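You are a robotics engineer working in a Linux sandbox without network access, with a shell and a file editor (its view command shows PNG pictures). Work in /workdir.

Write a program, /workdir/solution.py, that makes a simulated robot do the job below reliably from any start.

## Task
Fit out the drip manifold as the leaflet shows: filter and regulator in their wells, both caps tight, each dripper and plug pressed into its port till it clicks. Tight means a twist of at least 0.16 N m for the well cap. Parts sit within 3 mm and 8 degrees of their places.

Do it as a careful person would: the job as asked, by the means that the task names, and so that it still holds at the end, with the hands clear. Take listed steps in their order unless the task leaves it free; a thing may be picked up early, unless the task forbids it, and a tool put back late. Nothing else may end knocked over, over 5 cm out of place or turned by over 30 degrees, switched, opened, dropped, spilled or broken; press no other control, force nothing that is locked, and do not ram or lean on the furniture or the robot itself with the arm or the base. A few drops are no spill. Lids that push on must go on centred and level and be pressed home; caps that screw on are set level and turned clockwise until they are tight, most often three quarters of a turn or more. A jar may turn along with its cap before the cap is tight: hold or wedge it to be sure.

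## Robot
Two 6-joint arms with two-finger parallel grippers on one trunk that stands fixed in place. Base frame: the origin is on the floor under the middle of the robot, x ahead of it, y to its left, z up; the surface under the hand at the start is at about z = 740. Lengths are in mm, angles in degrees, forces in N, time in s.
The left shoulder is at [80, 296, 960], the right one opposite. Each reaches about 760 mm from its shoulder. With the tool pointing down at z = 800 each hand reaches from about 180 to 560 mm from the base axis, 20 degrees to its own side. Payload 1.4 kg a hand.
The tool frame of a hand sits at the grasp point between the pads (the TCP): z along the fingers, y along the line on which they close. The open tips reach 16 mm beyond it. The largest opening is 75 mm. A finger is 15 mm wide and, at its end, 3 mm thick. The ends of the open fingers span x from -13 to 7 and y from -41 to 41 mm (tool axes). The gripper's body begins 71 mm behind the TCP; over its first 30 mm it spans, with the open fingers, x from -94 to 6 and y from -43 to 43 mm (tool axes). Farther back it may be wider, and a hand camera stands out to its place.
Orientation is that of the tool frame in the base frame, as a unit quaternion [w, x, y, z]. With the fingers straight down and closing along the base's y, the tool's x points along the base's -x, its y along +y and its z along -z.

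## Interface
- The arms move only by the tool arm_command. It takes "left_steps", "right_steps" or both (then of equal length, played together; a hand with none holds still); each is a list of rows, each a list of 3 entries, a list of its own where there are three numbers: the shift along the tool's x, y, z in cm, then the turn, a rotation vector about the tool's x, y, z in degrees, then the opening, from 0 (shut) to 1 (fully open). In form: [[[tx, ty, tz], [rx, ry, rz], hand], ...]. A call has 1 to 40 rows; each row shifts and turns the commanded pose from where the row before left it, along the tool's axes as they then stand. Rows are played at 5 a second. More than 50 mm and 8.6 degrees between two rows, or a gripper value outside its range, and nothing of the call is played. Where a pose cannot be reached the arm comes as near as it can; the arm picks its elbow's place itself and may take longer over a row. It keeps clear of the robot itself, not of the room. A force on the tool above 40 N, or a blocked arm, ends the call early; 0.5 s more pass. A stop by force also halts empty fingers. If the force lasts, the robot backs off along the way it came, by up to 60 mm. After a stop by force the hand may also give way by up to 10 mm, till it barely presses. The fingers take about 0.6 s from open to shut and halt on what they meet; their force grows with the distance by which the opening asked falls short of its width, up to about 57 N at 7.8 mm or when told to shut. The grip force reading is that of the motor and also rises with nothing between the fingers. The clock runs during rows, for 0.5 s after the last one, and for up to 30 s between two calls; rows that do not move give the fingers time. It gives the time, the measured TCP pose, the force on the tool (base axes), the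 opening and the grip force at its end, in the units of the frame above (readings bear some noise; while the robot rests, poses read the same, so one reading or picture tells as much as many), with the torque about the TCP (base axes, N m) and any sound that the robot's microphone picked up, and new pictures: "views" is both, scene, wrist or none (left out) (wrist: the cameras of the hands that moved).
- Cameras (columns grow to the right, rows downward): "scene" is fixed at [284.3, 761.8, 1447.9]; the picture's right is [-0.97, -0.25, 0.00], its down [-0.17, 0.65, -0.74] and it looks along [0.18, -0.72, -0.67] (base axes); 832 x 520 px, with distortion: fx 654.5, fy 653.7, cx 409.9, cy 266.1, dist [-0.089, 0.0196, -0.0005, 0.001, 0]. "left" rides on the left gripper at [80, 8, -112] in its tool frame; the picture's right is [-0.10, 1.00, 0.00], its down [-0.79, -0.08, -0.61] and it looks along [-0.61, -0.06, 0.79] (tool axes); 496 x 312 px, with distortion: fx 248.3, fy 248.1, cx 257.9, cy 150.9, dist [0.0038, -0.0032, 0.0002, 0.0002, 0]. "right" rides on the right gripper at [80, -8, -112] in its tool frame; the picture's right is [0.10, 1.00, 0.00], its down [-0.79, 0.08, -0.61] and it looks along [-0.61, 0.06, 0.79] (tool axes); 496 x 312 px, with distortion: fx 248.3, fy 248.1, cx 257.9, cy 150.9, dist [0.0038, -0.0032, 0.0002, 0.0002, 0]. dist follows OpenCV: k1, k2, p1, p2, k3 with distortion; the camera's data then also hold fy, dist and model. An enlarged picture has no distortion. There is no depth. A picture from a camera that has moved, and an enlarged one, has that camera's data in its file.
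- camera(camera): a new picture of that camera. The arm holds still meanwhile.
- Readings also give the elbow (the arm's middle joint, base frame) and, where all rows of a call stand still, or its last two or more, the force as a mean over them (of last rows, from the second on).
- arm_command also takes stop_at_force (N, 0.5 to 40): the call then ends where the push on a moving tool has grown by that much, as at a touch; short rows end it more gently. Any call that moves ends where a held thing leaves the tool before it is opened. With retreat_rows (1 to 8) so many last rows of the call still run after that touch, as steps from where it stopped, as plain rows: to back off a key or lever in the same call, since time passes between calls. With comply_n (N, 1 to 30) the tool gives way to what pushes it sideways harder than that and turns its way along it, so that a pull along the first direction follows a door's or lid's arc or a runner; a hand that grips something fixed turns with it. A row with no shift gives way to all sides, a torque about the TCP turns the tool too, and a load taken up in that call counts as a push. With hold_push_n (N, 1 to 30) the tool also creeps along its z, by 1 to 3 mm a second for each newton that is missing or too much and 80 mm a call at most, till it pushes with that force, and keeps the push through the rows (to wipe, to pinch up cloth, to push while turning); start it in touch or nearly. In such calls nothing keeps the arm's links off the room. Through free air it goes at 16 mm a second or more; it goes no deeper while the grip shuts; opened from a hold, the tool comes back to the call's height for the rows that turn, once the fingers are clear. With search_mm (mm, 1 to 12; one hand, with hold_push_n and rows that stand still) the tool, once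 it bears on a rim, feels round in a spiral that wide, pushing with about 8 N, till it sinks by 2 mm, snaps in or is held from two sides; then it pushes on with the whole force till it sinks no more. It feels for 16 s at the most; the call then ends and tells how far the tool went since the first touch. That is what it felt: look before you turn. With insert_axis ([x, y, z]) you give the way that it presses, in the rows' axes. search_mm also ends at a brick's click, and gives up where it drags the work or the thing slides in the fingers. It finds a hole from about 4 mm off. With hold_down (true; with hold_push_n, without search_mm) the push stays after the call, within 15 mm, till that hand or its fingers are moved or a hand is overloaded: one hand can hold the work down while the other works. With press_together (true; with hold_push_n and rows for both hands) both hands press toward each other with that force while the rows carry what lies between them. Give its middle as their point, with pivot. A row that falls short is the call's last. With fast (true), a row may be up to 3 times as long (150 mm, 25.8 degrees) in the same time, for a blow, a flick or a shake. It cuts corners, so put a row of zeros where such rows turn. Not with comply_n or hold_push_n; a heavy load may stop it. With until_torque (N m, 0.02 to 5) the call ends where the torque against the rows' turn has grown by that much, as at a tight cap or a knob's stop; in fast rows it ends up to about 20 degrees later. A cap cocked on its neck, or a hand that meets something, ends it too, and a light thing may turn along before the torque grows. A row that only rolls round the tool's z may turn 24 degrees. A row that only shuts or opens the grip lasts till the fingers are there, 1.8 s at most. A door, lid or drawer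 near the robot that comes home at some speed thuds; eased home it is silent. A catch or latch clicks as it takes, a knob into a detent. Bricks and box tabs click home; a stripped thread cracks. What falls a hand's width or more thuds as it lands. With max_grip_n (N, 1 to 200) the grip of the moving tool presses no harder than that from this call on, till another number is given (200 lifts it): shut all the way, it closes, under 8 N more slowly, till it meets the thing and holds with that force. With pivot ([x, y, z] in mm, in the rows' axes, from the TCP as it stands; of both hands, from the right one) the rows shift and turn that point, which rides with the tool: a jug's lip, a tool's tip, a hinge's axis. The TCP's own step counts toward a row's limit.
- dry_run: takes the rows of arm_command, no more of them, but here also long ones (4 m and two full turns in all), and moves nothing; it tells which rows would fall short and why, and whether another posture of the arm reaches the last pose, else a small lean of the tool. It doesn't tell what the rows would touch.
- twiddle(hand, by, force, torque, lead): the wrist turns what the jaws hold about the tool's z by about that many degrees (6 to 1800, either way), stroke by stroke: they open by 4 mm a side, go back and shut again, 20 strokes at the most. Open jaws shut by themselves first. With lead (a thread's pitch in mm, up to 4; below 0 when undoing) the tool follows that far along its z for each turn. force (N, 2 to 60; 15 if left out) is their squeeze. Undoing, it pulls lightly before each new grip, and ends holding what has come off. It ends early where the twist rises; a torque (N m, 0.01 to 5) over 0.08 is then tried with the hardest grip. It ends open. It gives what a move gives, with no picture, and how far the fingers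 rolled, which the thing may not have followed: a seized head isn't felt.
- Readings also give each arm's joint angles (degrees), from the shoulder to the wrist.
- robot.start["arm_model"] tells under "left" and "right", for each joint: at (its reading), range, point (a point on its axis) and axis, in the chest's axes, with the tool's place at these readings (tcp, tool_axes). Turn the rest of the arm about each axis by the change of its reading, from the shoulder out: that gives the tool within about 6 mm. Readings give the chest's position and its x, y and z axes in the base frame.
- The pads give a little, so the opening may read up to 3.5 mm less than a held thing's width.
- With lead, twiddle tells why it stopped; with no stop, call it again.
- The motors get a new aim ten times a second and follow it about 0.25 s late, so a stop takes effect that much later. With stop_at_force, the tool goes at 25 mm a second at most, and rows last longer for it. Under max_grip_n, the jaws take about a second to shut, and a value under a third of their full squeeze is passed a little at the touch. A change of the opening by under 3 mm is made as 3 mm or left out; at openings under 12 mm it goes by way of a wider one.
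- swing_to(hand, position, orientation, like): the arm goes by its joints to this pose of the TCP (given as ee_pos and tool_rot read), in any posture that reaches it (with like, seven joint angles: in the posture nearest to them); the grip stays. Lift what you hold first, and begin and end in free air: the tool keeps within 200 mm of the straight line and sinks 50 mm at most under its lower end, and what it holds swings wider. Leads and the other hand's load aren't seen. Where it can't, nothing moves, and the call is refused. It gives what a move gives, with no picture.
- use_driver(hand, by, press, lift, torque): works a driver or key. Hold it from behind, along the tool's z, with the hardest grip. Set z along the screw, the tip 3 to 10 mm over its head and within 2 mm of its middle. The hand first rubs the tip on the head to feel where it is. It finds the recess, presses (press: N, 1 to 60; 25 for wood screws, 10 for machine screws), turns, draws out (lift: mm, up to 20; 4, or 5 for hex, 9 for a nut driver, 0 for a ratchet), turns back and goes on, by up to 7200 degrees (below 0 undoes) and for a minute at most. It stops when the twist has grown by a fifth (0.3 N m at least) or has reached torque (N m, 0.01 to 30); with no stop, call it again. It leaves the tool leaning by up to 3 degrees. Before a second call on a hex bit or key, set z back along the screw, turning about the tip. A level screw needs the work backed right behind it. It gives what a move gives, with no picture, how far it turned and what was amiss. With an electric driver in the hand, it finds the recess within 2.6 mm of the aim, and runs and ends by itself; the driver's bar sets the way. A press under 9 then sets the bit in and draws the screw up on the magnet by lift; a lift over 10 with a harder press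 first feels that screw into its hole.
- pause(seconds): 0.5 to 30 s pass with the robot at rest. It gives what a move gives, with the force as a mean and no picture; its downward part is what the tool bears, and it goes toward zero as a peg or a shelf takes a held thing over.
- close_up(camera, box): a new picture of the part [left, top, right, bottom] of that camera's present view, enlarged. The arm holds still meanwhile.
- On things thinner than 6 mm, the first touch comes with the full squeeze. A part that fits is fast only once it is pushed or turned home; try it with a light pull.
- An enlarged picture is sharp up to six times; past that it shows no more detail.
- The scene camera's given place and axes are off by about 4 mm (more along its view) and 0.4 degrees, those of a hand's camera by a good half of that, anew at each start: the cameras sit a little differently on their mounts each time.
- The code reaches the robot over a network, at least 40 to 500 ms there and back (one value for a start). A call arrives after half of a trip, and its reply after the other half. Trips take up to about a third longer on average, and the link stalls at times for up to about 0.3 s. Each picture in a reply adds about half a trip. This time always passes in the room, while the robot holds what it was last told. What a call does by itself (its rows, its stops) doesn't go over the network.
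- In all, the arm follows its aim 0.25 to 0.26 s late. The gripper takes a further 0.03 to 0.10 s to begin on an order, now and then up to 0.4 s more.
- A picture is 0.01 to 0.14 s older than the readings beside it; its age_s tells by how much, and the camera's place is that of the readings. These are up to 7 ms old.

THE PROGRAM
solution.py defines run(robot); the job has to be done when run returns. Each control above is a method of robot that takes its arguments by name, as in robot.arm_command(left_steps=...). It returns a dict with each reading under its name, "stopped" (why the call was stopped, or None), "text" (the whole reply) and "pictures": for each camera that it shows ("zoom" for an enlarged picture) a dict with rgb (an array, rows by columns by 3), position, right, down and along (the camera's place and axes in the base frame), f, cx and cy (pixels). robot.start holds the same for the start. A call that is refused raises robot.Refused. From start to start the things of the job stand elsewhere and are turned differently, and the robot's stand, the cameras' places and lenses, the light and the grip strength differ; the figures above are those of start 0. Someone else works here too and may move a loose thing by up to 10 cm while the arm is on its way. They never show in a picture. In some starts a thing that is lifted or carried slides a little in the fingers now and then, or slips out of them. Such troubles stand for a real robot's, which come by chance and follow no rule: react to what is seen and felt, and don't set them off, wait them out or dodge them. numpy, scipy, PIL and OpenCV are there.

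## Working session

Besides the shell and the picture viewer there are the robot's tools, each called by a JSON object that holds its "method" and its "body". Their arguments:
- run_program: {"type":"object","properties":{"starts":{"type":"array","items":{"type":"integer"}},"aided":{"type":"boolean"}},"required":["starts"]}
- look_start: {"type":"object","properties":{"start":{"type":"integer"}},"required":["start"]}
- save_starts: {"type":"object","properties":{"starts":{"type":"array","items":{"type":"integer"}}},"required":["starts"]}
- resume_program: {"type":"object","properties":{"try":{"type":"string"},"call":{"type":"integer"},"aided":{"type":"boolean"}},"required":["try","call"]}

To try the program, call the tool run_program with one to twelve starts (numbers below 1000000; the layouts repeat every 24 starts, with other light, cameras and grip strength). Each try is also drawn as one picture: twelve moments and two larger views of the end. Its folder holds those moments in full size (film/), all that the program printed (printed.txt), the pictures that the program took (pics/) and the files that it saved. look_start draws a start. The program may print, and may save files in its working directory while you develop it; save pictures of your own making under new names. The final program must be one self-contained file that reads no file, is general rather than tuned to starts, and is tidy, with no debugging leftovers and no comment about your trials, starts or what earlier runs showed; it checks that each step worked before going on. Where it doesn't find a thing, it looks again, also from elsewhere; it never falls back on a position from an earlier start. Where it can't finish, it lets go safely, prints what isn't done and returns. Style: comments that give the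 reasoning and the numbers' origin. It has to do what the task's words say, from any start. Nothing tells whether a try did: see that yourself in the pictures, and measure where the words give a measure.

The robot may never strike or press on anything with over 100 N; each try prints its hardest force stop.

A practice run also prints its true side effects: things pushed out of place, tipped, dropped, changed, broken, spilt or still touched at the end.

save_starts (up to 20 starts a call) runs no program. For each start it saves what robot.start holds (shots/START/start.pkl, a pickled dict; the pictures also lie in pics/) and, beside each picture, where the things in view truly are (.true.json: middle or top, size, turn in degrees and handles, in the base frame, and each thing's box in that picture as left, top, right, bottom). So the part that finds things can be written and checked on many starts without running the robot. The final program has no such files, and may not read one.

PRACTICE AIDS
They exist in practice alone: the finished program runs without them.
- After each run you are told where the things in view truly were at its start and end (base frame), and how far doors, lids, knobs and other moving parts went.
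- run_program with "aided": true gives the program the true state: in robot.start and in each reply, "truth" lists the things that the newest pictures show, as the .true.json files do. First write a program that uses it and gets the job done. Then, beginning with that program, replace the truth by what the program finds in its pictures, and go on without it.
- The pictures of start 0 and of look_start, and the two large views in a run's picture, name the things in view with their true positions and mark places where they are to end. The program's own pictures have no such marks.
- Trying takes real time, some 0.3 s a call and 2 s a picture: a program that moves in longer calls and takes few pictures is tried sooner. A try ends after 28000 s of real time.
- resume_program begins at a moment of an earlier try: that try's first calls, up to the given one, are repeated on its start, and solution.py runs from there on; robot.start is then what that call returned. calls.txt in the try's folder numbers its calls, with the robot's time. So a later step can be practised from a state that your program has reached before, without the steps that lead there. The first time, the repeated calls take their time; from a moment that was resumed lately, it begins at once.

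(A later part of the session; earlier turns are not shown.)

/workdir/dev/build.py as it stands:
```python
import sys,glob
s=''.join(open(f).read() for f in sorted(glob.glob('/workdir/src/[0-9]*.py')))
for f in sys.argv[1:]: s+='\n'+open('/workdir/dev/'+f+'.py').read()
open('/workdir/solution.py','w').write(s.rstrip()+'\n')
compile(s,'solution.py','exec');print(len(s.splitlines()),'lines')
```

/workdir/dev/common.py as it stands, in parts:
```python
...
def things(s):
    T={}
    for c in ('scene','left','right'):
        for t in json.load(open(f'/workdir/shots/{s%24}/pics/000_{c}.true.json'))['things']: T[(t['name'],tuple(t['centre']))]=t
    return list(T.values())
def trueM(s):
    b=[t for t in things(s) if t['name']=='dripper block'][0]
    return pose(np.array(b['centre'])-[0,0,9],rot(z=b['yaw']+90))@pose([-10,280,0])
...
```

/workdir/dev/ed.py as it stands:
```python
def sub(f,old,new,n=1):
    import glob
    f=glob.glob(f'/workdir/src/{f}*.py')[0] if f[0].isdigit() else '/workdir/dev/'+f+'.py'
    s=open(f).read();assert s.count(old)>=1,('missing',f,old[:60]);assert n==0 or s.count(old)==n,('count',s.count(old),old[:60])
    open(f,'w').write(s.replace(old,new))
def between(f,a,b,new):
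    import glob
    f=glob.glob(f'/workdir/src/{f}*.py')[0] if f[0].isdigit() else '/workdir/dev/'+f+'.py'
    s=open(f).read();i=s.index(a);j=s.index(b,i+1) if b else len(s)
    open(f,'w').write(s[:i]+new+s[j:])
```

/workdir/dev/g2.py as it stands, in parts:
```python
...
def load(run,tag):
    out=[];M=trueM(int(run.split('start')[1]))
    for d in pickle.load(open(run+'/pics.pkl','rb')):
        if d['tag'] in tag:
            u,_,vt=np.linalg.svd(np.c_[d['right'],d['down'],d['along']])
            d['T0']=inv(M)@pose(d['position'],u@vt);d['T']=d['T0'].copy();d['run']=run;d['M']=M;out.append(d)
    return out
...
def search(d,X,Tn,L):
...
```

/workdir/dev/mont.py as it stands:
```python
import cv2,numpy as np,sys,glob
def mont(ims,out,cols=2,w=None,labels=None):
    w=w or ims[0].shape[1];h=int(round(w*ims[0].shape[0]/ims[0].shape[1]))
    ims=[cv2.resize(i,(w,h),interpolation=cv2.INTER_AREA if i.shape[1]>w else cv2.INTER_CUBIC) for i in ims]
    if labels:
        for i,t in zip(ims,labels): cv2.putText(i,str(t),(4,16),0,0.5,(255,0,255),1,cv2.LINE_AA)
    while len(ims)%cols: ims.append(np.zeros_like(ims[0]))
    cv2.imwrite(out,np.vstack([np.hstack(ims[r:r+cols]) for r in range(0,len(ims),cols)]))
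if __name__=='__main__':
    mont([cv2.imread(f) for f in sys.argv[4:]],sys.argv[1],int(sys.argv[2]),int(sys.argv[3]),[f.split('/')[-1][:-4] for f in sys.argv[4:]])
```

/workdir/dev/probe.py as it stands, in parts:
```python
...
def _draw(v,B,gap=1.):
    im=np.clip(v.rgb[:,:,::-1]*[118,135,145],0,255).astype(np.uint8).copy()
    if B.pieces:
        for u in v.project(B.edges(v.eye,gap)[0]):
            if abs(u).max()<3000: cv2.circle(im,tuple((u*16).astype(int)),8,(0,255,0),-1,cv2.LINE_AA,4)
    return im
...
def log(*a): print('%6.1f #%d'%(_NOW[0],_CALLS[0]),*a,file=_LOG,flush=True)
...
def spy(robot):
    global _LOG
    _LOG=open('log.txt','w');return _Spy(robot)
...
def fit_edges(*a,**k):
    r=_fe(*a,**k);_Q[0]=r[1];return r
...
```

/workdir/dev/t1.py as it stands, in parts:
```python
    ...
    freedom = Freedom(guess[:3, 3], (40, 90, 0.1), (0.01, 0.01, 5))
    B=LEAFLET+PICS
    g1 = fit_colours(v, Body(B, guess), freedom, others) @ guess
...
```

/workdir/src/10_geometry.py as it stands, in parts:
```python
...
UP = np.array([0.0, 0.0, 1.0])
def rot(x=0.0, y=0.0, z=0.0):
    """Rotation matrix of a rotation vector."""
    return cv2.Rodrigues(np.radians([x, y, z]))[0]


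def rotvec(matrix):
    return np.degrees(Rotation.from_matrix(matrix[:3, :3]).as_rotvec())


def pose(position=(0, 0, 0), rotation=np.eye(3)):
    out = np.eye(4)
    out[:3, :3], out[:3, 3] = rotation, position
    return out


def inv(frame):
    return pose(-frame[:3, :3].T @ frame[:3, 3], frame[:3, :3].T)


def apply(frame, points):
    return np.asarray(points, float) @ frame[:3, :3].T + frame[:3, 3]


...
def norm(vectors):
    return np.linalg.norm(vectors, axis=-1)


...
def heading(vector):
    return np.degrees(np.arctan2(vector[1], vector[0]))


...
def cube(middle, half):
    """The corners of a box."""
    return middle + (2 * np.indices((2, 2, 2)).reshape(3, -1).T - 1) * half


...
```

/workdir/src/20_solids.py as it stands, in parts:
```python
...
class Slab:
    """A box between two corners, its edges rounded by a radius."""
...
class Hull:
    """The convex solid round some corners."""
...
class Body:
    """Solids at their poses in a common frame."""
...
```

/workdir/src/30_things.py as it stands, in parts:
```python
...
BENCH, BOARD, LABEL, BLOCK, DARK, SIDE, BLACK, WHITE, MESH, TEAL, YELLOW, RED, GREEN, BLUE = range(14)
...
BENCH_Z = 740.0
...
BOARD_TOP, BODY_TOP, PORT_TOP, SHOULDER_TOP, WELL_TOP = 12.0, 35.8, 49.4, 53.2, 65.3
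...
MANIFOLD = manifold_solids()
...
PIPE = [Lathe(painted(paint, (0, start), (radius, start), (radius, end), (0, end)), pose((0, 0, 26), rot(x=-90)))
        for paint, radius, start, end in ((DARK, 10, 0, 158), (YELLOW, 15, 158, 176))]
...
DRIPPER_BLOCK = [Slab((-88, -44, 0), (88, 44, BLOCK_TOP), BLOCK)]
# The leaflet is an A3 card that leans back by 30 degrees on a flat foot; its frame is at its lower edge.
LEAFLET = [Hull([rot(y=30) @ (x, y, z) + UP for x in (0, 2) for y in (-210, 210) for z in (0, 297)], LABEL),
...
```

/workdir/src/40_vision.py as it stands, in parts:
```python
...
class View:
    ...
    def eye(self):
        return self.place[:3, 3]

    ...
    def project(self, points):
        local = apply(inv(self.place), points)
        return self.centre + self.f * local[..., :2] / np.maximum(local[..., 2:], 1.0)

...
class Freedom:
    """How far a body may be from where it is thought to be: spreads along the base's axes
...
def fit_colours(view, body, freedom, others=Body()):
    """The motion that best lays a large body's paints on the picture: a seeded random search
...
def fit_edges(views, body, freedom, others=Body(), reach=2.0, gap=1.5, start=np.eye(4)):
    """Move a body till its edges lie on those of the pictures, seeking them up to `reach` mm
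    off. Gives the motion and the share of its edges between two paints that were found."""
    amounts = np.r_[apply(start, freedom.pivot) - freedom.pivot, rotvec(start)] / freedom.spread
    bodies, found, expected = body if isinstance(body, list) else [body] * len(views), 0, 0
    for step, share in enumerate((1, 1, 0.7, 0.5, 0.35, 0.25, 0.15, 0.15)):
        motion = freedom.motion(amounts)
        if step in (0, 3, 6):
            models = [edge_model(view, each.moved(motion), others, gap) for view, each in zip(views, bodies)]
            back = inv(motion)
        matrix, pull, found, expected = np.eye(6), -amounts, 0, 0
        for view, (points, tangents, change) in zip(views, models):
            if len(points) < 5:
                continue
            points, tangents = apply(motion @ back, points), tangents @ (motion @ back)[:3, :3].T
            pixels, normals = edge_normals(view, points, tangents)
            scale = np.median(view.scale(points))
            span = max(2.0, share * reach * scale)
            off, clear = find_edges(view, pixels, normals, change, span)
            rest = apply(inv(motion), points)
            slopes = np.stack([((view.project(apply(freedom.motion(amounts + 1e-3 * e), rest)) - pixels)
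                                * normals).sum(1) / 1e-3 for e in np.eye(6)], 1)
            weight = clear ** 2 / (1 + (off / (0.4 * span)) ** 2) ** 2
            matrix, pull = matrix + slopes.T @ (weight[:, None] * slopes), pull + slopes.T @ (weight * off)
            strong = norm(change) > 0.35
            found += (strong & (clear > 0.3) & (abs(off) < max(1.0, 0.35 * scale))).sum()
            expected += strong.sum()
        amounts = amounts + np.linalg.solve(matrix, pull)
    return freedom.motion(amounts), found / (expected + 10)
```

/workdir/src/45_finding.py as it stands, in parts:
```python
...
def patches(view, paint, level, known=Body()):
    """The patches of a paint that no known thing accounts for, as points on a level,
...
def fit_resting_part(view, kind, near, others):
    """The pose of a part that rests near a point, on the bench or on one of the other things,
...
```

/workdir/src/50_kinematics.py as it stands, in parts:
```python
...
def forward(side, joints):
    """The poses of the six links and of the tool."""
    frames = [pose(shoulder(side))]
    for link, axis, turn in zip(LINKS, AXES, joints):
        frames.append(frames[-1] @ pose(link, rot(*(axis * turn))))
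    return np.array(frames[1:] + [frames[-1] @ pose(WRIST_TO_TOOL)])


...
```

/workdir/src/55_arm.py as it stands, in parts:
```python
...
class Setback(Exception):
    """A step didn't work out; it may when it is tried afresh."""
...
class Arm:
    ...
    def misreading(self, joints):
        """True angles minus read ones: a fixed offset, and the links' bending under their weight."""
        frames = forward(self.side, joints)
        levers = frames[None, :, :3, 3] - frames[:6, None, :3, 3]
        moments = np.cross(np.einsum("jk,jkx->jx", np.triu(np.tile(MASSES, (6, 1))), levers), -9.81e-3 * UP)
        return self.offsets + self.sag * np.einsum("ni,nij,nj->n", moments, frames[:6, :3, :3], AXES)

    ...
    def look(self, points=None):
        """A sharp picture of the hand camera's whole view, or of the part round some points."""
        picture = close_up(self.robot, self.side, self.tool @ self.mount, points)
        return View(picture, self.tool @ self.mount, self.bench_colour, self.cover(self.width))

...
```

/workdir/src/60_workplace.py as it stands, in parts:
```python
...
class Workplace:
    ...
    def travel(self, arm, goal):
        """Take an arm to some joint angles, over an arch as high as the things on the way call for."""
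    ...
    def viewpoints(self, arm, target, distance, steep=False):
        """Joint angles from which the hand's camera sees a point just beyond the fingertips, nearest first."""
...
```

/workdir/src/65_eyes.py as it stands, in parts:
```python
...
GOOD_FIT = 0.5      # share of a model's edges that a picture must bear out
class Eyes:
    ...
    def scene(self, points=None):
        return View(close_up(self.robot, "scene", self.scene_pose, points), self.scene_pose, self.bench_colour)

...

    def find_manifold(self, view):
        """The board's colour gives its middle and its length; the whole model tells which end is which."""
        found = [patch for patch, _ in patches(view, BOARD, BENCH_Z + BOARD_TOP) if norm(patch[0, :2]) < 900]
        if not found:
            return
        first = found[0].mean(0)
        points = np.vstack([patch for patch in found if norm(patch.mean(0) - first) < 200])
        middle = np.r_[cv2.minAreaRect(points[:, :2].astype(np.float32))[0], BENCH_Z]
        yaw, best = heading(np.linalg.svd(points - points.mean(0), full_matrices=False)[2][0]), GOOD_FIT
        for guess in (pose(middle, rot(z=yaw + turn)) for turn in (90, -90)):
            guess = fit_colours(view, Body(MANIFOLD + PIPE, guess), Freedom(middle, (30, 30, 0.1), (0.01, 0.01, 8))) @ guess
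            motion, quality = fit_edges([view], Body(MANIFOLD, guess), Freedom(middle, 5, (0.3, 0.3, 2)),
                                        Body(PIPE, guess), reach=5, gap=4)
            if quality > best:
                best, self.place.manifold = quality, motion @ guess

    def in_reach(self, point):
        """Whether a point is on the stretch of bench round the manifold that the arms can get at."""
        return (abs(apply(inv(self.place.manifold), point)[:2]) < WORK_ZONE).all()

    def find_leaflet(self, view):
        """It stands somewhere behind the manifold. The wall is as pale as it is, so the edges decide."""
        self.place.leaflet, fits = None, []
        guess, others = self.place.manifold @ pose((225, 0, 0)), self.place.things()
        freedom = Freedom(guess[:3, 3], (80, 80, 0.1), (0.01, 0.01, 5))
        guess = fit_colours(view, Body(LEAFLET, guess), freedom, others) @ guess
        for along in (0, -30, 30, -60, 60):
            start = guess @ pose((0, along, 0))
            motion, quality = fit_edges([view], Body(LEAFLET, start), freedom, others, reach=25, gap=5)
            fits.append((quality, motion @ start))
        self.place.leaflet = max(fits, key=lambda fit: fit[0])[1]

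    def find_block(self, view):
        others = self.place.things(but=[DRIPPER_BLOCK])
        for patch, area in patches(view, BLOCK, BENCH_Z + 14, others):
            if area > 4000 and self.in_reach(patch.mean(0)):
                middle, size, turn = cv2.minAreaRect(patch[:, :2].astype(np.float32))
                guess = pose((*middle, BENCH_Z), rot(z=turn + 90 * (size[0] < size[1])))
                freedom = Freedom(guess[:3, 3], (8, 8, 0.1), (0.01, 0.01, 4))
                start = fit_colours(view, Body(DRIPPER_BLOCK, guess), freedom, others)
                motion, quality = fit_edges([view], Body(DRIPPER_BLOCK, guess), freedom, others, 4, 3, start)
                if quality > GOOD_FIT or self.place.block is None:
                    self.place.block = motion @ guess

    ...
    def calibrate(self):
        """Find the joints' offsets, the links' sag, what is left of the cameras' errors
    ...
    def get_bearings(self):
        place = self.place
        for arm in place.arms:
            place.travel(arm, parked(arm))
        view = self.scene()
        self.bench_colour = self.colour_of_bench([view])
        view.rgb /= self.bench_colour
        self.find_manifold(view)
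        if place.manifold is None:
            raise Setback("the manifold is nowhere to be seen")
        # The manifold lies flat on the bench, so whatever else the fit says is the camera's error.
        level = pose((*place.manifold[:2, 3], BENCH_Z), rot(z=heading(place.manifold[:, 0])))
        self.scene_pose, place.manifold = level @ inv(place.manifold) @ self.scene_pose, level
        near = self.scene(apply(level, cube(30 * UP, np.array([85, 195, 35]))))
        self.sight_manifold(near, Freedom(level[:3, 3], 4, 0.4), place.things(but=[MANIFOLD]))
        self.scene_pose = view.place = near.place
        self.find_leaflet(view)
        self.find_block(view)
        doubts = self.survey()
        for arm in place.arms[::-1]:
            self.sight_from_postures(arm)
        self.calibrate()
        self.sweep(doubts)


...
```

View /workdir/v/a.jpg

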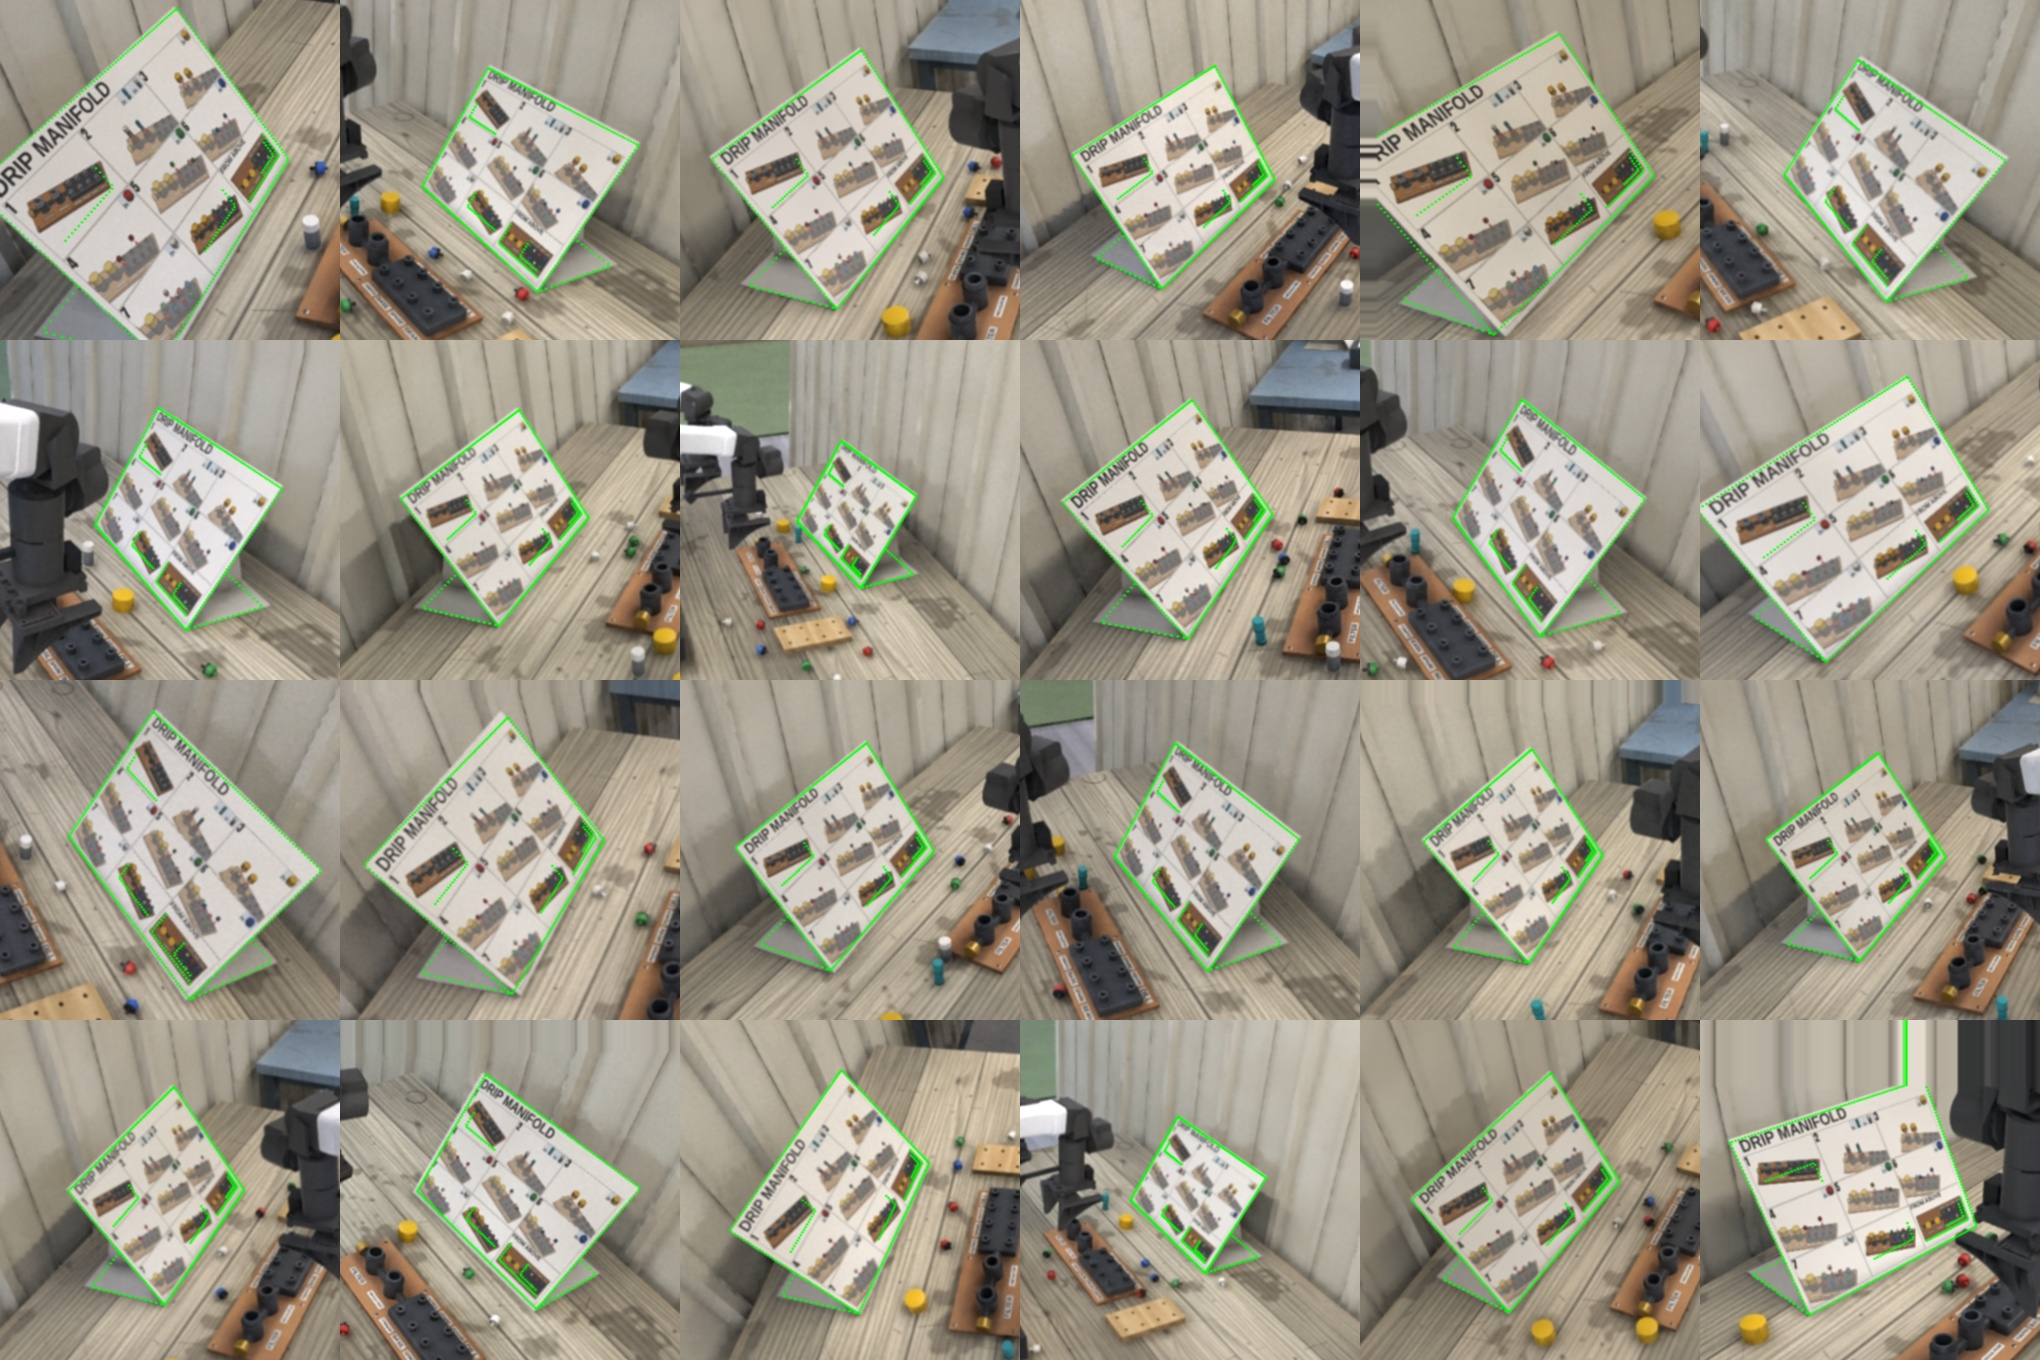

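```bash
cd /workdir/dev && export OMP_NUM_THREADS=1 OPENBLAS_NUM_THREADS=1 && sed -i 's/B=LEAFLET+PICS/B=LEAFLET/' t1.py && python t1.py | sed 's/\[None, None, None\]//' | paste - - - -
```

```text
0  0.46 [209.  -8.]	1  0.66 [227.  39.]	2  0.65 [ 201. -114.]	3  0.75 [181. -44.]
4  0.61 [249. 108.]	5  0.54 [231. -69.]	6  0.63 [234.  78.]	7  0.62 [273.  24.]
8  0.61 [208.  98.]	9  0.65 [222. -50.]	10  0.65 [184.  62.]	11  0.67 [231. 122.]
12  0.5 [ 227. -110.]	13  0.3 [ 264. -113.]	14  0.42 [252. 125.]	15  0.63 [184.  82.]
16  0.62 [ 268. -109.]	17  0.92 [212. -98.]	18  0.65 [ 225. -112.]	19  0.48 [235.  79.]
20  0.61 [231. -45.]	21  0.65 [251.  23.]	22  0.66 [242.  47.]	23  0.66 [239. -72.]
```

```bash
cd /workdir/dev && export OMP_NUM_THREADS=1 OPENBLAS_NUM_THREADS=1 && python - <<'E'
from ed import *
between('30','# The leaflet is an A3','', '''

def on_card(across, up, depth, paint):
    return Hull([rot(y=30) @ (x, y, z) + UP for x in (-depth, 2) for y in across for z in up], paint)


# The leaflet is an A3 card that leans back by 30 degrees on a flat foot; its frame is at its lower edge.
LEAFLET = [on_card((-210, 210), (0, 297), 0, LABEL), Slab((2, -210, 0), (175, 210, 1), LABEL)]
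LEAFLET_PICTURES = [on_card((85, 185), (200, 240), 0.2, BOARD), on_card((-50, 50), (35, 70), 0.2, BOARD),
                    on_card((-195, -75), (20, 68), 0.2, BOARD), on_card((-185, -135), (29, 59), 0.4, DARK)]


''')
between('65','    def find_manifold','    def in_reach','''    def find_manifold(self, view, look):
        """The board's colour gives its middle and its length; the whole model, on an enlarged picture,
        tells which end is which. Gives the motion that would put that picture's camera right."""
        found = [patch for patch, _ in patches(view, BOARD, BENCH_Z + BOARD_TOP) if norm(patch[0, :2]) < 900]
        for first in found[:3]:
            points = np.vstack([patch for patch in found if norm(patch.mean(0) - first.mean(0)) < 200])
            middle = np.r_[cv2.minAreaRect(points[:, :2].astype(np.float32))[0], BENCH_Z]
            yaw = heading(np.linalg.svd(points - points.mean(0), full_matrices=False)[2][0])
            guesses, fits = [pose(middle, rot(z=yaw + turn)) for turn in (90, -90)], []
            near = look(apply(guesses[0], cube(30 * UP, np.array([100, 215, 35]))))
            for guess in guesses:
                for shift, turn in (((30, 30, 0.1), (0.01, 0.01, 8)), (6, (0.1, 0.1, 2))):
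                    freedom = Freedom(guess[:3, 3], shift, turn)
                    guess = fit_colours(near, Body(MANIFOLD + PIPE, guess), freedom) @ guess
                motion, quality = fit_edges([near], Body(MANIFOLD, guess), Freedom(middle, 8, (1, 1, 2)),
                                            Body(PIPE, guess), reach=5, gap=2.5)
                fits.append((quality, motion @ guess))
            quality, seen = max(fits, key=lambda fit: fit[0])
            if quality > GOOD_FIT:
                # The manifold lies flat on the bench, so whatever else the fit says is the camera's error.
                self.place.manifold = pose((*seen[:2, 3], BENCH_Z), rot(z=heading(seen[:, 0])))
                return self.place.manifold @ inv(seen)

''')
between('65','    def find_leaflet','    def find_block','''    def find_leaflet(self, view):
        """It stands somewhere behind the manifold. The wall is as pale as it is, so its pictures lead the search."""
        guess, others = self.place.manifold @ pose((225, 0, 0)), self.place.things(but=[LEAFLET])
        for shift in ((40, 90, 0.1), (15, 20, 0.1)):
            freedom = Freedom(guess[:3, 3], shift, (0.01, 0.01, 4))
            guess = fit_colours(view, Body(LEAFLET + LEAFLET_PICTURES, guess), freedom, others) @ guess
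        self.place.leaflet = fit_edges([view], Body(LEAFLET, guess), freedom, others, reach=15, gap=5)[0] @ guess

''')
between('65','        self.find_manifold(view)\n','        self.find_leaflet(view)','''        error = self.find_manifold(view, self.scene)
        if error is None:
            raise Setback("the manifold is nowhere to be seen")
        self.scene_pose = view.place = error @ self.scene_pose
''')
sub('40','strong = norm(change) > 0.35','strong = norm(change) > 0.3')
E
cat > x4.py <<'E'
def run(robot):
    robot=spy(robot);W=Workplace(robot);E=Eyes(W);t0=_t.process_time()
    E.sweep=lambda d:None
    cal=E.calibrate
    def c():
        pickle.dump(dict(M=W.manifold,S=[(a.side,r,s) for a,r,s in E.sightings],mount=[a.mount for a in W.arms]),open('cal.pkl','wb'));cal()
    E.calibrate=c
    E.get_bearings()
    log('cpu',_t.process_time()-t0,'parts',len(W.parts),'manifold',W.manifold[:3,3],rotvec(W.manifold),'block',W.block[:3,3],'leaflet',apply(W.leaflet,[74,0,128]))
    v=E.scene(apply(W.leaflet@pose(rotation=rot(y=30)),cube(np.array([0,0,148.]),np.array([1,215,152]))))
    src=v.project(apply(W.leaflet@pose(rotation=rot(y=30)),[[0,210,297],[0,-210,297],[0,-210,0],[0,210,0]]))
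    cv2.imwrite('leaflet.jpg',cv2.warpPerspective(_draw(v,Body()),cv2.getPerspectiveTransform(np.float32(src),np.float32([[0,0],[840,0],[840,594],[0,594]])),(840,594)))
    for a in W.arms[::-1]:
      for p in W.parts:
        if (p.middle[1]>0)!=(a.side=='left') or 'dripper' in p.kind.name:continue
        V=W.viewpoints(a,p.middle,200)
        if not V: log('no view',p.middle);continue
        W.travel(a,V[0]);v=a.look(cube(p.middle,p.kind.height*.5+14));fit_resting_part(v,p.kind,p.middle,W.things([p]))
E
python build.py x0 probe x4
```

```text
1306 lines
```

{"method": "run_program", "body": {"starts": [8,17,4,21,13], "aided": true}}

```text
start 8: the program crashed; ended at 16 s after 6 calls; force stops 0; side effects: none; picture: runs/012_start8/film.png
truly, at the start (base frame, mm): mesh filter middle [520.0, 206.0, 767.0], turned 95.0 degrees; pressure regulator middle [610.0, 78.0, 767.0], turned -91.0 degrees; well cap middle [607.0, -189.0, 756.0], turned 1.0 degrees; well cap middle [587.0, 162.0, 756.0], turned 27.0 degrees; red dripper middle [596.0, -482.0, 751.0], turned -162.0 degrees; blue dripper middle [352.0, -402.0, 751.0], turned 134.0 degrees; blanking plug middle [297.0, -265.0, 749.0], turned 161.0 degrees; green dripper middle [569.0, -95.0, 751.0], turned 159.0 degrees; green dripper middle [436.0, -485.0, 751.0], turned -100.0 degrees; blanking plug middle [492.0, -547.0, 749.0], turned 77.0 degrees; red dripper middle [377.0, -305.0, 751.0], turned -123.0 degrees; blue dripper middle [608.0, -361.0, 751.0], turned 164.0 degrees; dripper block middle [490.0, -380.0, 749.0], turned -90.0 degrees
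truly, at the end (base frame, mm): mesh filter middle [520.0, 206.0, 767.0], turned 95.0 degrees; pressure regulator middle [610.0, 78.0, 767.0], turned -91.0 degrees; well cap middle [607.0, -189.0, 756.0], turned 1.0 degrees; well cap middle [587.0, 162.0, 756.0], turned 27.0 degrees; red dripper middle [596.0, -482.0, 751.0], turned -162.0 degrees; blue dripper middle [352.0, -402.0, 751.0], turned 134.0 degrees; blanking plug middle [297.0, -265.0, 749.0], turned 161.0 degrees; green dripper middle [569.0, -95.0, 751.0], turned 159.0 degrees; green dripper middle [436.0, -485.0, 751.0], turned -100.0 degrees; blanking plug middle [492.0, -547.0, 749.0], turned 77.0 degrees; red dripper middle [377.0, -305.0, 751.0], turned -123.0 degrees; blue dripper middle [608.0, -361.0, 751.0], turned 164.0 degrees
Traceback (most recent call last):
  File "solution.py", line 1296, in run
    E.get_bearings()
    ~~~~~~~~~~~~~~^^
  File "solution.py", line 1193, in get_bearings
    raise Setback("the manifold is nowhere to be seen")
<run_path>.Setback: the manifold is nowhere to be seen

start 17: the program ran to its end; ended at 180 s after 63 calls; force stops 0; side effects: none; picture: runs/012_start17/film.png
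truly, at the start (base frame, mm): mesh filter middle [309.0, 148.0, 767.0], turned -45.0 degrees; pressure regulator middle [369.0, 228.0, 767.0], turned -50.0 degrees; well cap middle [483.0, 372.0, 756.0], turned -44.0 degrees; well cap middle [245.0, 225.0, 756.0], turned -93.0 degrees; red dripper middle [571.0, -105.0, 751.0], turned 94.0 degrees; blue dripper middle [345.0, 17.0, 751.0], turned 71.0 degrees; blanking plug middle [296.0, -20.0, 749.0], turned -100.0 degrees; green dripper middle [557.0, -143.0, 751.0], turned -95.0 degrees; green dripper middle [613.0, -271.0, 751.0], turned -42.0 degrees; blanking plug middle [659.0, -56.0, 749.0], turned 113.0 degrees; red dripper middle [346.0, -271.0, 751.0], turned -133.0 degrees; blue dripper middle [380.0, -90.0, 751.0], turned 153.0 degrees; dripper block middle [490.0, -230.0, 749.0], turned -90.0 degrees
truly, at the end (base frame, mm): mesh filter middle [309.0, 148.0, 767.0], turned -45.0 degrees; pressure regulator middle [369.0, 228.0, 767.0], turned -50.0 degrees; well cap middle [483.0, 372.0, 756.0], turned -44.0 degrees; well cap middle [245.0, 225.0, 756.0], turned -93.0 degrees; red dripper middle [571.0, -105.0, 751.0], turned 94.0 degrees; blue dripper middle [345.0, 17.0, 751.0], turned 71.0 degrees; blanking plug middle [296.0, -20.0, 749.0], turned -100.0 degrees; green dripper middle [557.0, -143.0, 751.0], turned -95.0 degrees; green dripper middle [613.0, -271.0, 751.0], turned -42.0 degrees; blanking plug middle [659.0, -56.0, 749.0], turned 113.0 degrees; red dripper middle [346.0, -271.0, 751.0], turned -133.0 degrees; blue dripper middle [380.0, -90.0, 751.0], turned 153.0 degrees

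start 4: the program ran to its end; ended at 135 s after 59 calls; force stops 0; side effects: none; picture: runs/012_start4/film.png
truly, at the start (base frame, mm): mesh filter middle [522.0, -43.0, 767.0], turned 45.0 degrees; pressure regulator middle [648.0, -52.0, 767.0], turned -112.0 degrees; well cap middle [570.0, -386.0, 756.0], turned -83.0 degrees; well cap middle [409.0, -190.0, 756.0], turned -104.0 degrees; red dripper middle [320.0, -625.0, 751.0], turned -175.0 degrees; blue dripper middle [146.0, -519.0, 751.0], turned -122.0 degrees; blanking plug middle [313.0, -186.0, 749.0], turned -142.0 degrees; green dripper middle [212.0, -633.0, 751.0], turned 114.0 degrees; green dripper middle [232.0, -328.0, 751.0], turned -62.0 degrees; blanking plug middle [459.0, -467.0, 749.0], turned 137.0 degrees; red dripper middle [399.0, -587.0, 751.0], turned 110.0 degrees; blue dripper middle [328.0, -471.0, 751.0], turned 114.0 degrees; dripper block middle [255.0, -509.0, 749.0], turned -135.0 degrees
truly, at the end (base frame, mm): mesh filter middle [522.0, -43.0, 767.0], turned 45.0 degrees; pressure regulator middle [648.0, -52.0, 767.0], turned -112.0 degrees; well cap middle [570.0, -386.0, 756.0], turned -83.0 degrees; well cap middle [409.0, -190.0, 756.0], turned -104.0 degrees; red dripper middle [320.0, -625.0, 751.0], turned -175.0 degrees; blanking plug middle [313.0, -186.0, 749.0], turned -142.0 degrees; green dripper middle [232.0, -328.0, 751.0], turned -62.0 degrees; blanking plug middle [459.0, -467.0, 749.0], turned 137.0 degrees; red dripper middle [399.0, -587.0, 751.0], turned 110.0 degrees

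start 21: the program crashed; ended at 17 s after 6 calls; force stops 0; side effects: none; picture: runs/012_start21/film.png
truly, at the start (base frame, mm): mesh filter middle [337.0, 314.0, 767.0], turned 20.0 degrees; pressure regulator middle [642.0, 135.0, 767.0], turned 131.0 degrees; well cap middle [654.0, 22.0, 756.0], turned 156.0 degrees; well cap middle [280.0, 29.0, 756.0], turned 36.0 degrees; red dripper middle [349.0, -123.0, 751.0], turned -109.0 degrees; blue dripper middle [594.0, -249.0, 751.0], turned 96.0 degrees; blanking plug middle [204.0, -366.0, 749.0], turned 163.0 degrees; green dripper middle [376.0, -29.0, 751.0], turned 41.0 degrees; green dripper middle [634.0, -292.0, 751.0], turned 146.0 degrees; blanking plug middle [747.0, -338.0, 749.0], turned -119.0 degrees; red dripper middle [529.0, -294.0, 753.0], turned -150.0 degrees; blue dripper middle [605.0, -180.0, 751.0], turned -159.0 degrees; dripper block middle [490.0, -380.0, 749.0], turned -90.0 degrees
truly, at the end (base frame, mm): mesh filter middle [337.0, 314.0, 767.0], turned 20.0 degrees; pressure regulator middle [642.0, 135.0, 767.0], turned 131.0 degrees; well cap middle [654.0, 22.0, 756.0], turned 156.0 degrees; well cap middle [280.0, 29.0, 756.0], turned 36.0 degrees; red dripper middle [349.0, -123.0, 751.0], turned -109.0 degrees; blue dripper middle [594.0, -249.0, 751.0], turned 96.0 degrees; blanking plug middle [204.0, -366.0, 749.0], turned 163.0 degrees; green dripper middle [376.0, -29.0, 751.0], turned 41.0 degrees; green dripper middle [634.0, -292.0, 751.0], turned 146.0 degrees; blanking plug middle [747.0, -338.0, 749.0], turned -119.0 degrees; red dripper middle [529.0, -294.0, 753.0], turned -150.0 degrees; blue dripper middle [605.0, -180.0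, 751.0], turned -159.0 degrees
Traceback (most recent call last):
  File "solution.py", line 1296, in run
    E.get_bearings()
    ~~~~~~~~~~~~~~^^
  File "solution.py", line 1193, in get_bearings
    raise Setback("the manifold is nowhere to be seen")
<run_path>.Setback: the manifold is nowhere to be seen

start 13: the program ran to its end; ended at 152 s after 61 calls; force stops 0; side effects: none; picture: runs/012_start13/film.png
truly, at the start (base frame, mm): mesh filter middle [641.0, 283.0, 767.0], turned 27.0 degrees; pressure regulator middle [380.0, 393.0, 767.0], turned 116.0 degrees; well cap middle [292.0, 220.0, 756.0], turned 89.0 degrees; well cap middle [371.0, 319.0, 756.0], turned 49.0 degrees; red dripper middle [329.0, 91.0, 751.0], turned -33.0 degrees; blue dripper middle [417.0, -290.0, 751.0], turned 104.0 degrees; blanking plug middle [682.0, -47.0, 749.0], turned 155.0 degrees; green dripper middle [492.0, -280.0, 751.0], turned -9.0 degrees; green dripper middle [581.0, 4.0, 751.0], turned 94.0 degrees; blanking plug middle [335.0, -212.0, 749.0], turned 99.0 degrees; red dripper middle [624.0, -188.0, 751.0], turned 52.0 degrees; blue dripper middle [392.0, 89.0, 751.0], turned -60.0 degrees; dripper block middle [490.0, -180.0, 749.0], turned -90.0 degrees
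truly, at the end (base frame, mm): mesh filter middle [641.0, 283.0, 767.0], turned 27.0 degrees; pressure regulator middle [380.0, 393.0, 767.0], turned 116.0 degrees; well cap middle [292.0, 220.0, 756.0], turned 89.0 degrees; well cap middle [371.0, 319.0, 756.0], turned 49.0 degrees; red dripper middle [329.0, 91.0, 751.0], turned -33.0 degrees; blue dripper middle [417.0, -290.0, 751.0], turned 104.0 degrees; blanking plug middle [682.0, -47.0, 749.0], turned 155.0 degrees; green dripper middle [492.0, -280.0, 751.0], turned -9.0 degrees; green dripper middle [581.0, 4.0, 751.0], turned 94.0 degrees; blanking plug middle [335.0, -212.0, 749.0], turned 99.0 degrees; red dripper middle [624.0, -188.0, 751.0], turned 52.0 degrees; blue dripper middle [392.0, 89.0, 751.0], turned -60.0 degrees; leaflet middle [828.0, 3.0, 873.0], turned -89.0 degrees
```

```bash
cd /workdir && ls runs/012_start8/pics; rm -f v/a.jpg; python dev/mont.py v/a.jpg 4 480 runs/012_start8/pics/*zoom.png runs/012_start21/pics/*zoom.png; cat runs/012_start8/pics/002_zoom.json
```

```text
000_left.json
000_left.png
000_right.json
000_right.png
000_scene.json
000_scene.png
005_zoom.json
005_zoom.png
006_zoom.json
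006_zoom.png
007_zoom.json
007_zoom.png
008_zoom.json
008_zoom.pngcat: runs/012_start8/pics/002_zoom.json: No such file or directory
```

View /workdir/v/a.jpg

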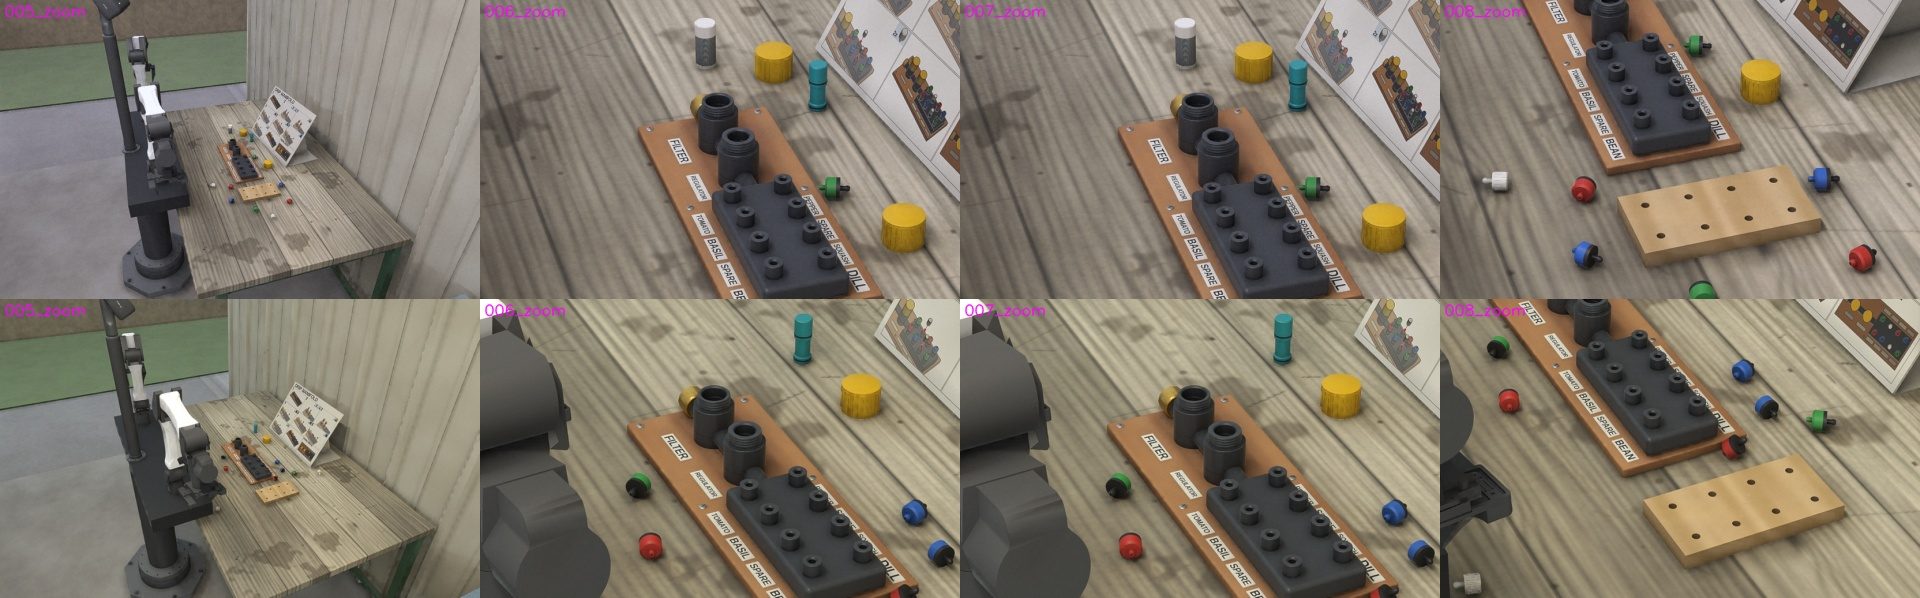

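```bash
cd /workdir/dev && export OMP_NUM_THREADS=1 OPENBLAS_NUM_THREADS=1 && ls ../runs/012_start13/pics | grep png | tr '\n' ' '; head -c 600 ../runs/012_start13/calls.txt | cut -c1-100; cat > t2.py <<'E'
from common import *
class R: pass
for run in sys.argv[1:]:
    s=int(run.split('start')[1]);D=pickle.load(open(run+'/cal.pkl','rb'))
    r=R();r.start=pickle.load(open(f'/workdir/shots/{s%24}/start.pkl','rb'))
    for true in (0,1):
        W=Workplace(r);E=Eyes(W);A={a.side:a for a in W.arms}
        W.manifold=D['M'];m=trueM(s)@inv(D['M']) if true else np.eye(4);W.manifold=m@W.manifold
        E.sightings=[(A[a],rd,m@sn) for a,rd,sn in D['S']];M0=W.manifold
        if true:
            F0=Freedom
            Freedom=lambda p,a,b:F0(p,.01,.001) if np.any(p) else F0(p,a,b)
        m0=[a.mount for a in W.arms];E.calibrate()
        if true: Freedom=F0
        d=inv(trueM(s))@W.manifold;d0=inv(trueM(s))@M0
        print(s,'true' if true else 'free','before',d0[:3,3],rotvec(d0)[2].round(2),'after',d[:3,3],rotvec(d))
        for a,mm in zip(W.arms,m0):
            c=a.mount@inv(mm)
            res=np.array([np.r_[x[:3,3],rotvec(x)] for x in [inv(W.manifold@inv(M0)@sn)@forward(a.side,rd+a.misreading(rd))[6]@c for b,rd,sn in E.sightings if b is a]])
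            print('  ',a.offsets,a.sag[1:4],'cam',c[:3,3],rotvec(c),'rms',np.sqrt((res**2).mean(0)),len(res))
E
python t2.py ../runs/012_start{4,13,17}
```

```text
000_left.png 000_right.png 000_scene.png 005_zoom.png 006_zoom.png 007_zoom.png 008_zoom.png 009_zoom.png 010_zoom.png 012_zoom.png 013_zoom.png 014_zoom.png 015_zoom.png 017_zoom.png 018_zoom.png 019_zoom.png 021_zoom.png 022_zoom.png 023_zoom.png 024_zoom.png 028_zoom.png 031_zoom.png 033_zoom.png 036_zoom.png 039_zoom.png 041_zoom.png 046_zoom.png 048_zoom.png 051_zoom.png 053_zoom.png 056_zoom.png 058_zoom.png 059_zoom.png 065_zoom.png 068_zoom.png 072_zoom.png 074_zoom.png 077_zoom.png 079_zoom.png 1 5.8 s arm_command
2 12.3 s arm_command
3 12.4 s close_up
4 12.8 s close_up
5 15.3 s close_up
6 15.7 s close_up
7 17.2 s close_up
8 18.7 s close_up
9 19.5 s close_up
10 20.9 s close_up
11 22.5 s close_up
12 24.1 s close_up
13 25.8 s close_up
14 27.5 s close_up
15 29.1 s close_up
16 29.5 s close_up
17 30.3 s close_up
18 31.1 s close_up
19 31.8 s close_up
20 41.1 s arm_command
21 43.3 s arm_command
22 43.4 s close_up
23 47.6 s arm_command
24 47.7 s close_up
25 52.5 s arm_command
26 52.5 s close_up
27 56.7 s arm_command
28 56.8 s close_up
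29 61.8 s arm_command
30 61.9 s close_up
31 66.1 s arm_co
4 free before [ 3.24 -0.26  0.  ] 0.19 after [-3.79 -6.92  0.26] [-0.06  0.03 -0.55]
   [-0.26 -0.09 -0.17 -0.71 -0.27 -0.17] [0.07 0.07 0.2 ] cam [-0.3  -0.12  0.25] [-0.31  0.29  0.02] rms [0.41 1.   0.59 0.15 0.12 0.14] 6
   [-0.82 -0.4   0.21  0.8   0.75  1.09] [0.04 0.07 0.19] cam [-0.46  0.36  0.88] [-0.48  0.46 -0.06] rms [0.34 0.22 0.44 0.13 0.29 0.18] 6
4 true before [0. 0. 0.] 0.0 after [-3.75 -6.98  0.26] [-0.06  0.03 -0.56]
   [-0.26 -0.07 -0.19 -0.7  -0.27 -0.16] [0.07 0.07 0.2 ] cam [-0.31 -0.12  0.26] [-0.31  0.29  0.02] rms [0.41 0.99 0.59 0.15 0.12 0.14] 6
   [-0.83 -0.4   0.21  0.8   0.75  1.1 ] [0.04 0.07 0.19] cam [-0.46  0.36  0.88] [-0.48  0.46 -0.06] rms [0.33 0.23 0.44 0.13 0.29 0.18] 6
13 free before [-1.61 -2.85  0.  ] -0.15 after [-10.41   1.32   0.45] [-0.01  0.58  0.17]
   [ 0.53 -0.1   0.1   1.51 -1.88  4.84] [0.05 0.07 0.21] cam [-1.21  0.08  1.44] [-0.23  0.86  0.01] rms [0.6  0.42 0.61 0.11 0.12 0.18] 6
   [-0.21 -0.06  0.01  1.63  0.92  0.13] [0.06 0.07 0.17] cam [-1.74 -0.32  3.21] [0.57 0.71 0.06] rms [0.41 0.62 0.69 0.08 0.11 0.17] 6
13 true before [0. 0. 0.] 0.0 after [-10.41   1.38   0.45] [-0.01  0.58  0.18]
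   [ 0.53 -0.11  0.11  1.51 -1.88  4.84] [0.05 0.07 0.21] cam [-1.21  0.08  1.43] [-0.23  0.86  0.01] rms [0.6  0.43 0.61 0.11 0.12 0.18] 6
   [-0.2  -0.05 -0.    1.63  0.92  0.12] [0.06 0.07 0.17] cam [-1.74 -0.32  3.22] [0.57 0.71 0.06] rms [0.41 0.62 0.69 0.08 0.11 0.17] 6
17 free before [-9.45 -8.31  0.  ] -0.38 after [-17.08  -3.56   0.31] [-0.02  0.34 -0.7 ]
   [-0.21 -0.27  0.36  2.26 -0.46  0.16] [0.05 0.08 0.27] cam [-0.26 -0.02  0.48] [-0.01  0.46  0.01] rms [0.46 0.19 0.68 0.17 0.15 0.26] 6
   [-1.32 -0.11  0.57  3.7   1.65  2.28] [0.03 0.07 0.16] cam [-0.71 -0.01  1.72] [-0.16  0.61  0.02] rms [0.45 0.34 0.82 0.19 0.17 0.11] 6
17 true before [0. 0. 0.] 0.0 after [-16.99  -3.33   0.31] [-0.02  0.34 -0.67]
   [-0.18 -0.29  0.39  2.25 -0.46  0.15] [0.05 0.08 0.27] cam [-0.26 -0.02  0.47] [-0.01  0.46  0.01] rms [0.47 0.19 0.69 0.17 0.15 0.26] 6
   [-1.31 -0.04  0.51  3.72  1.65  2.27] [0.03 0.07 0.17] cam [-0.71 -0.02  1.79] [-0.16  0.61  0.02] rms [0.47 0.33 0.82 0.19 0.17 0.11] 6
```

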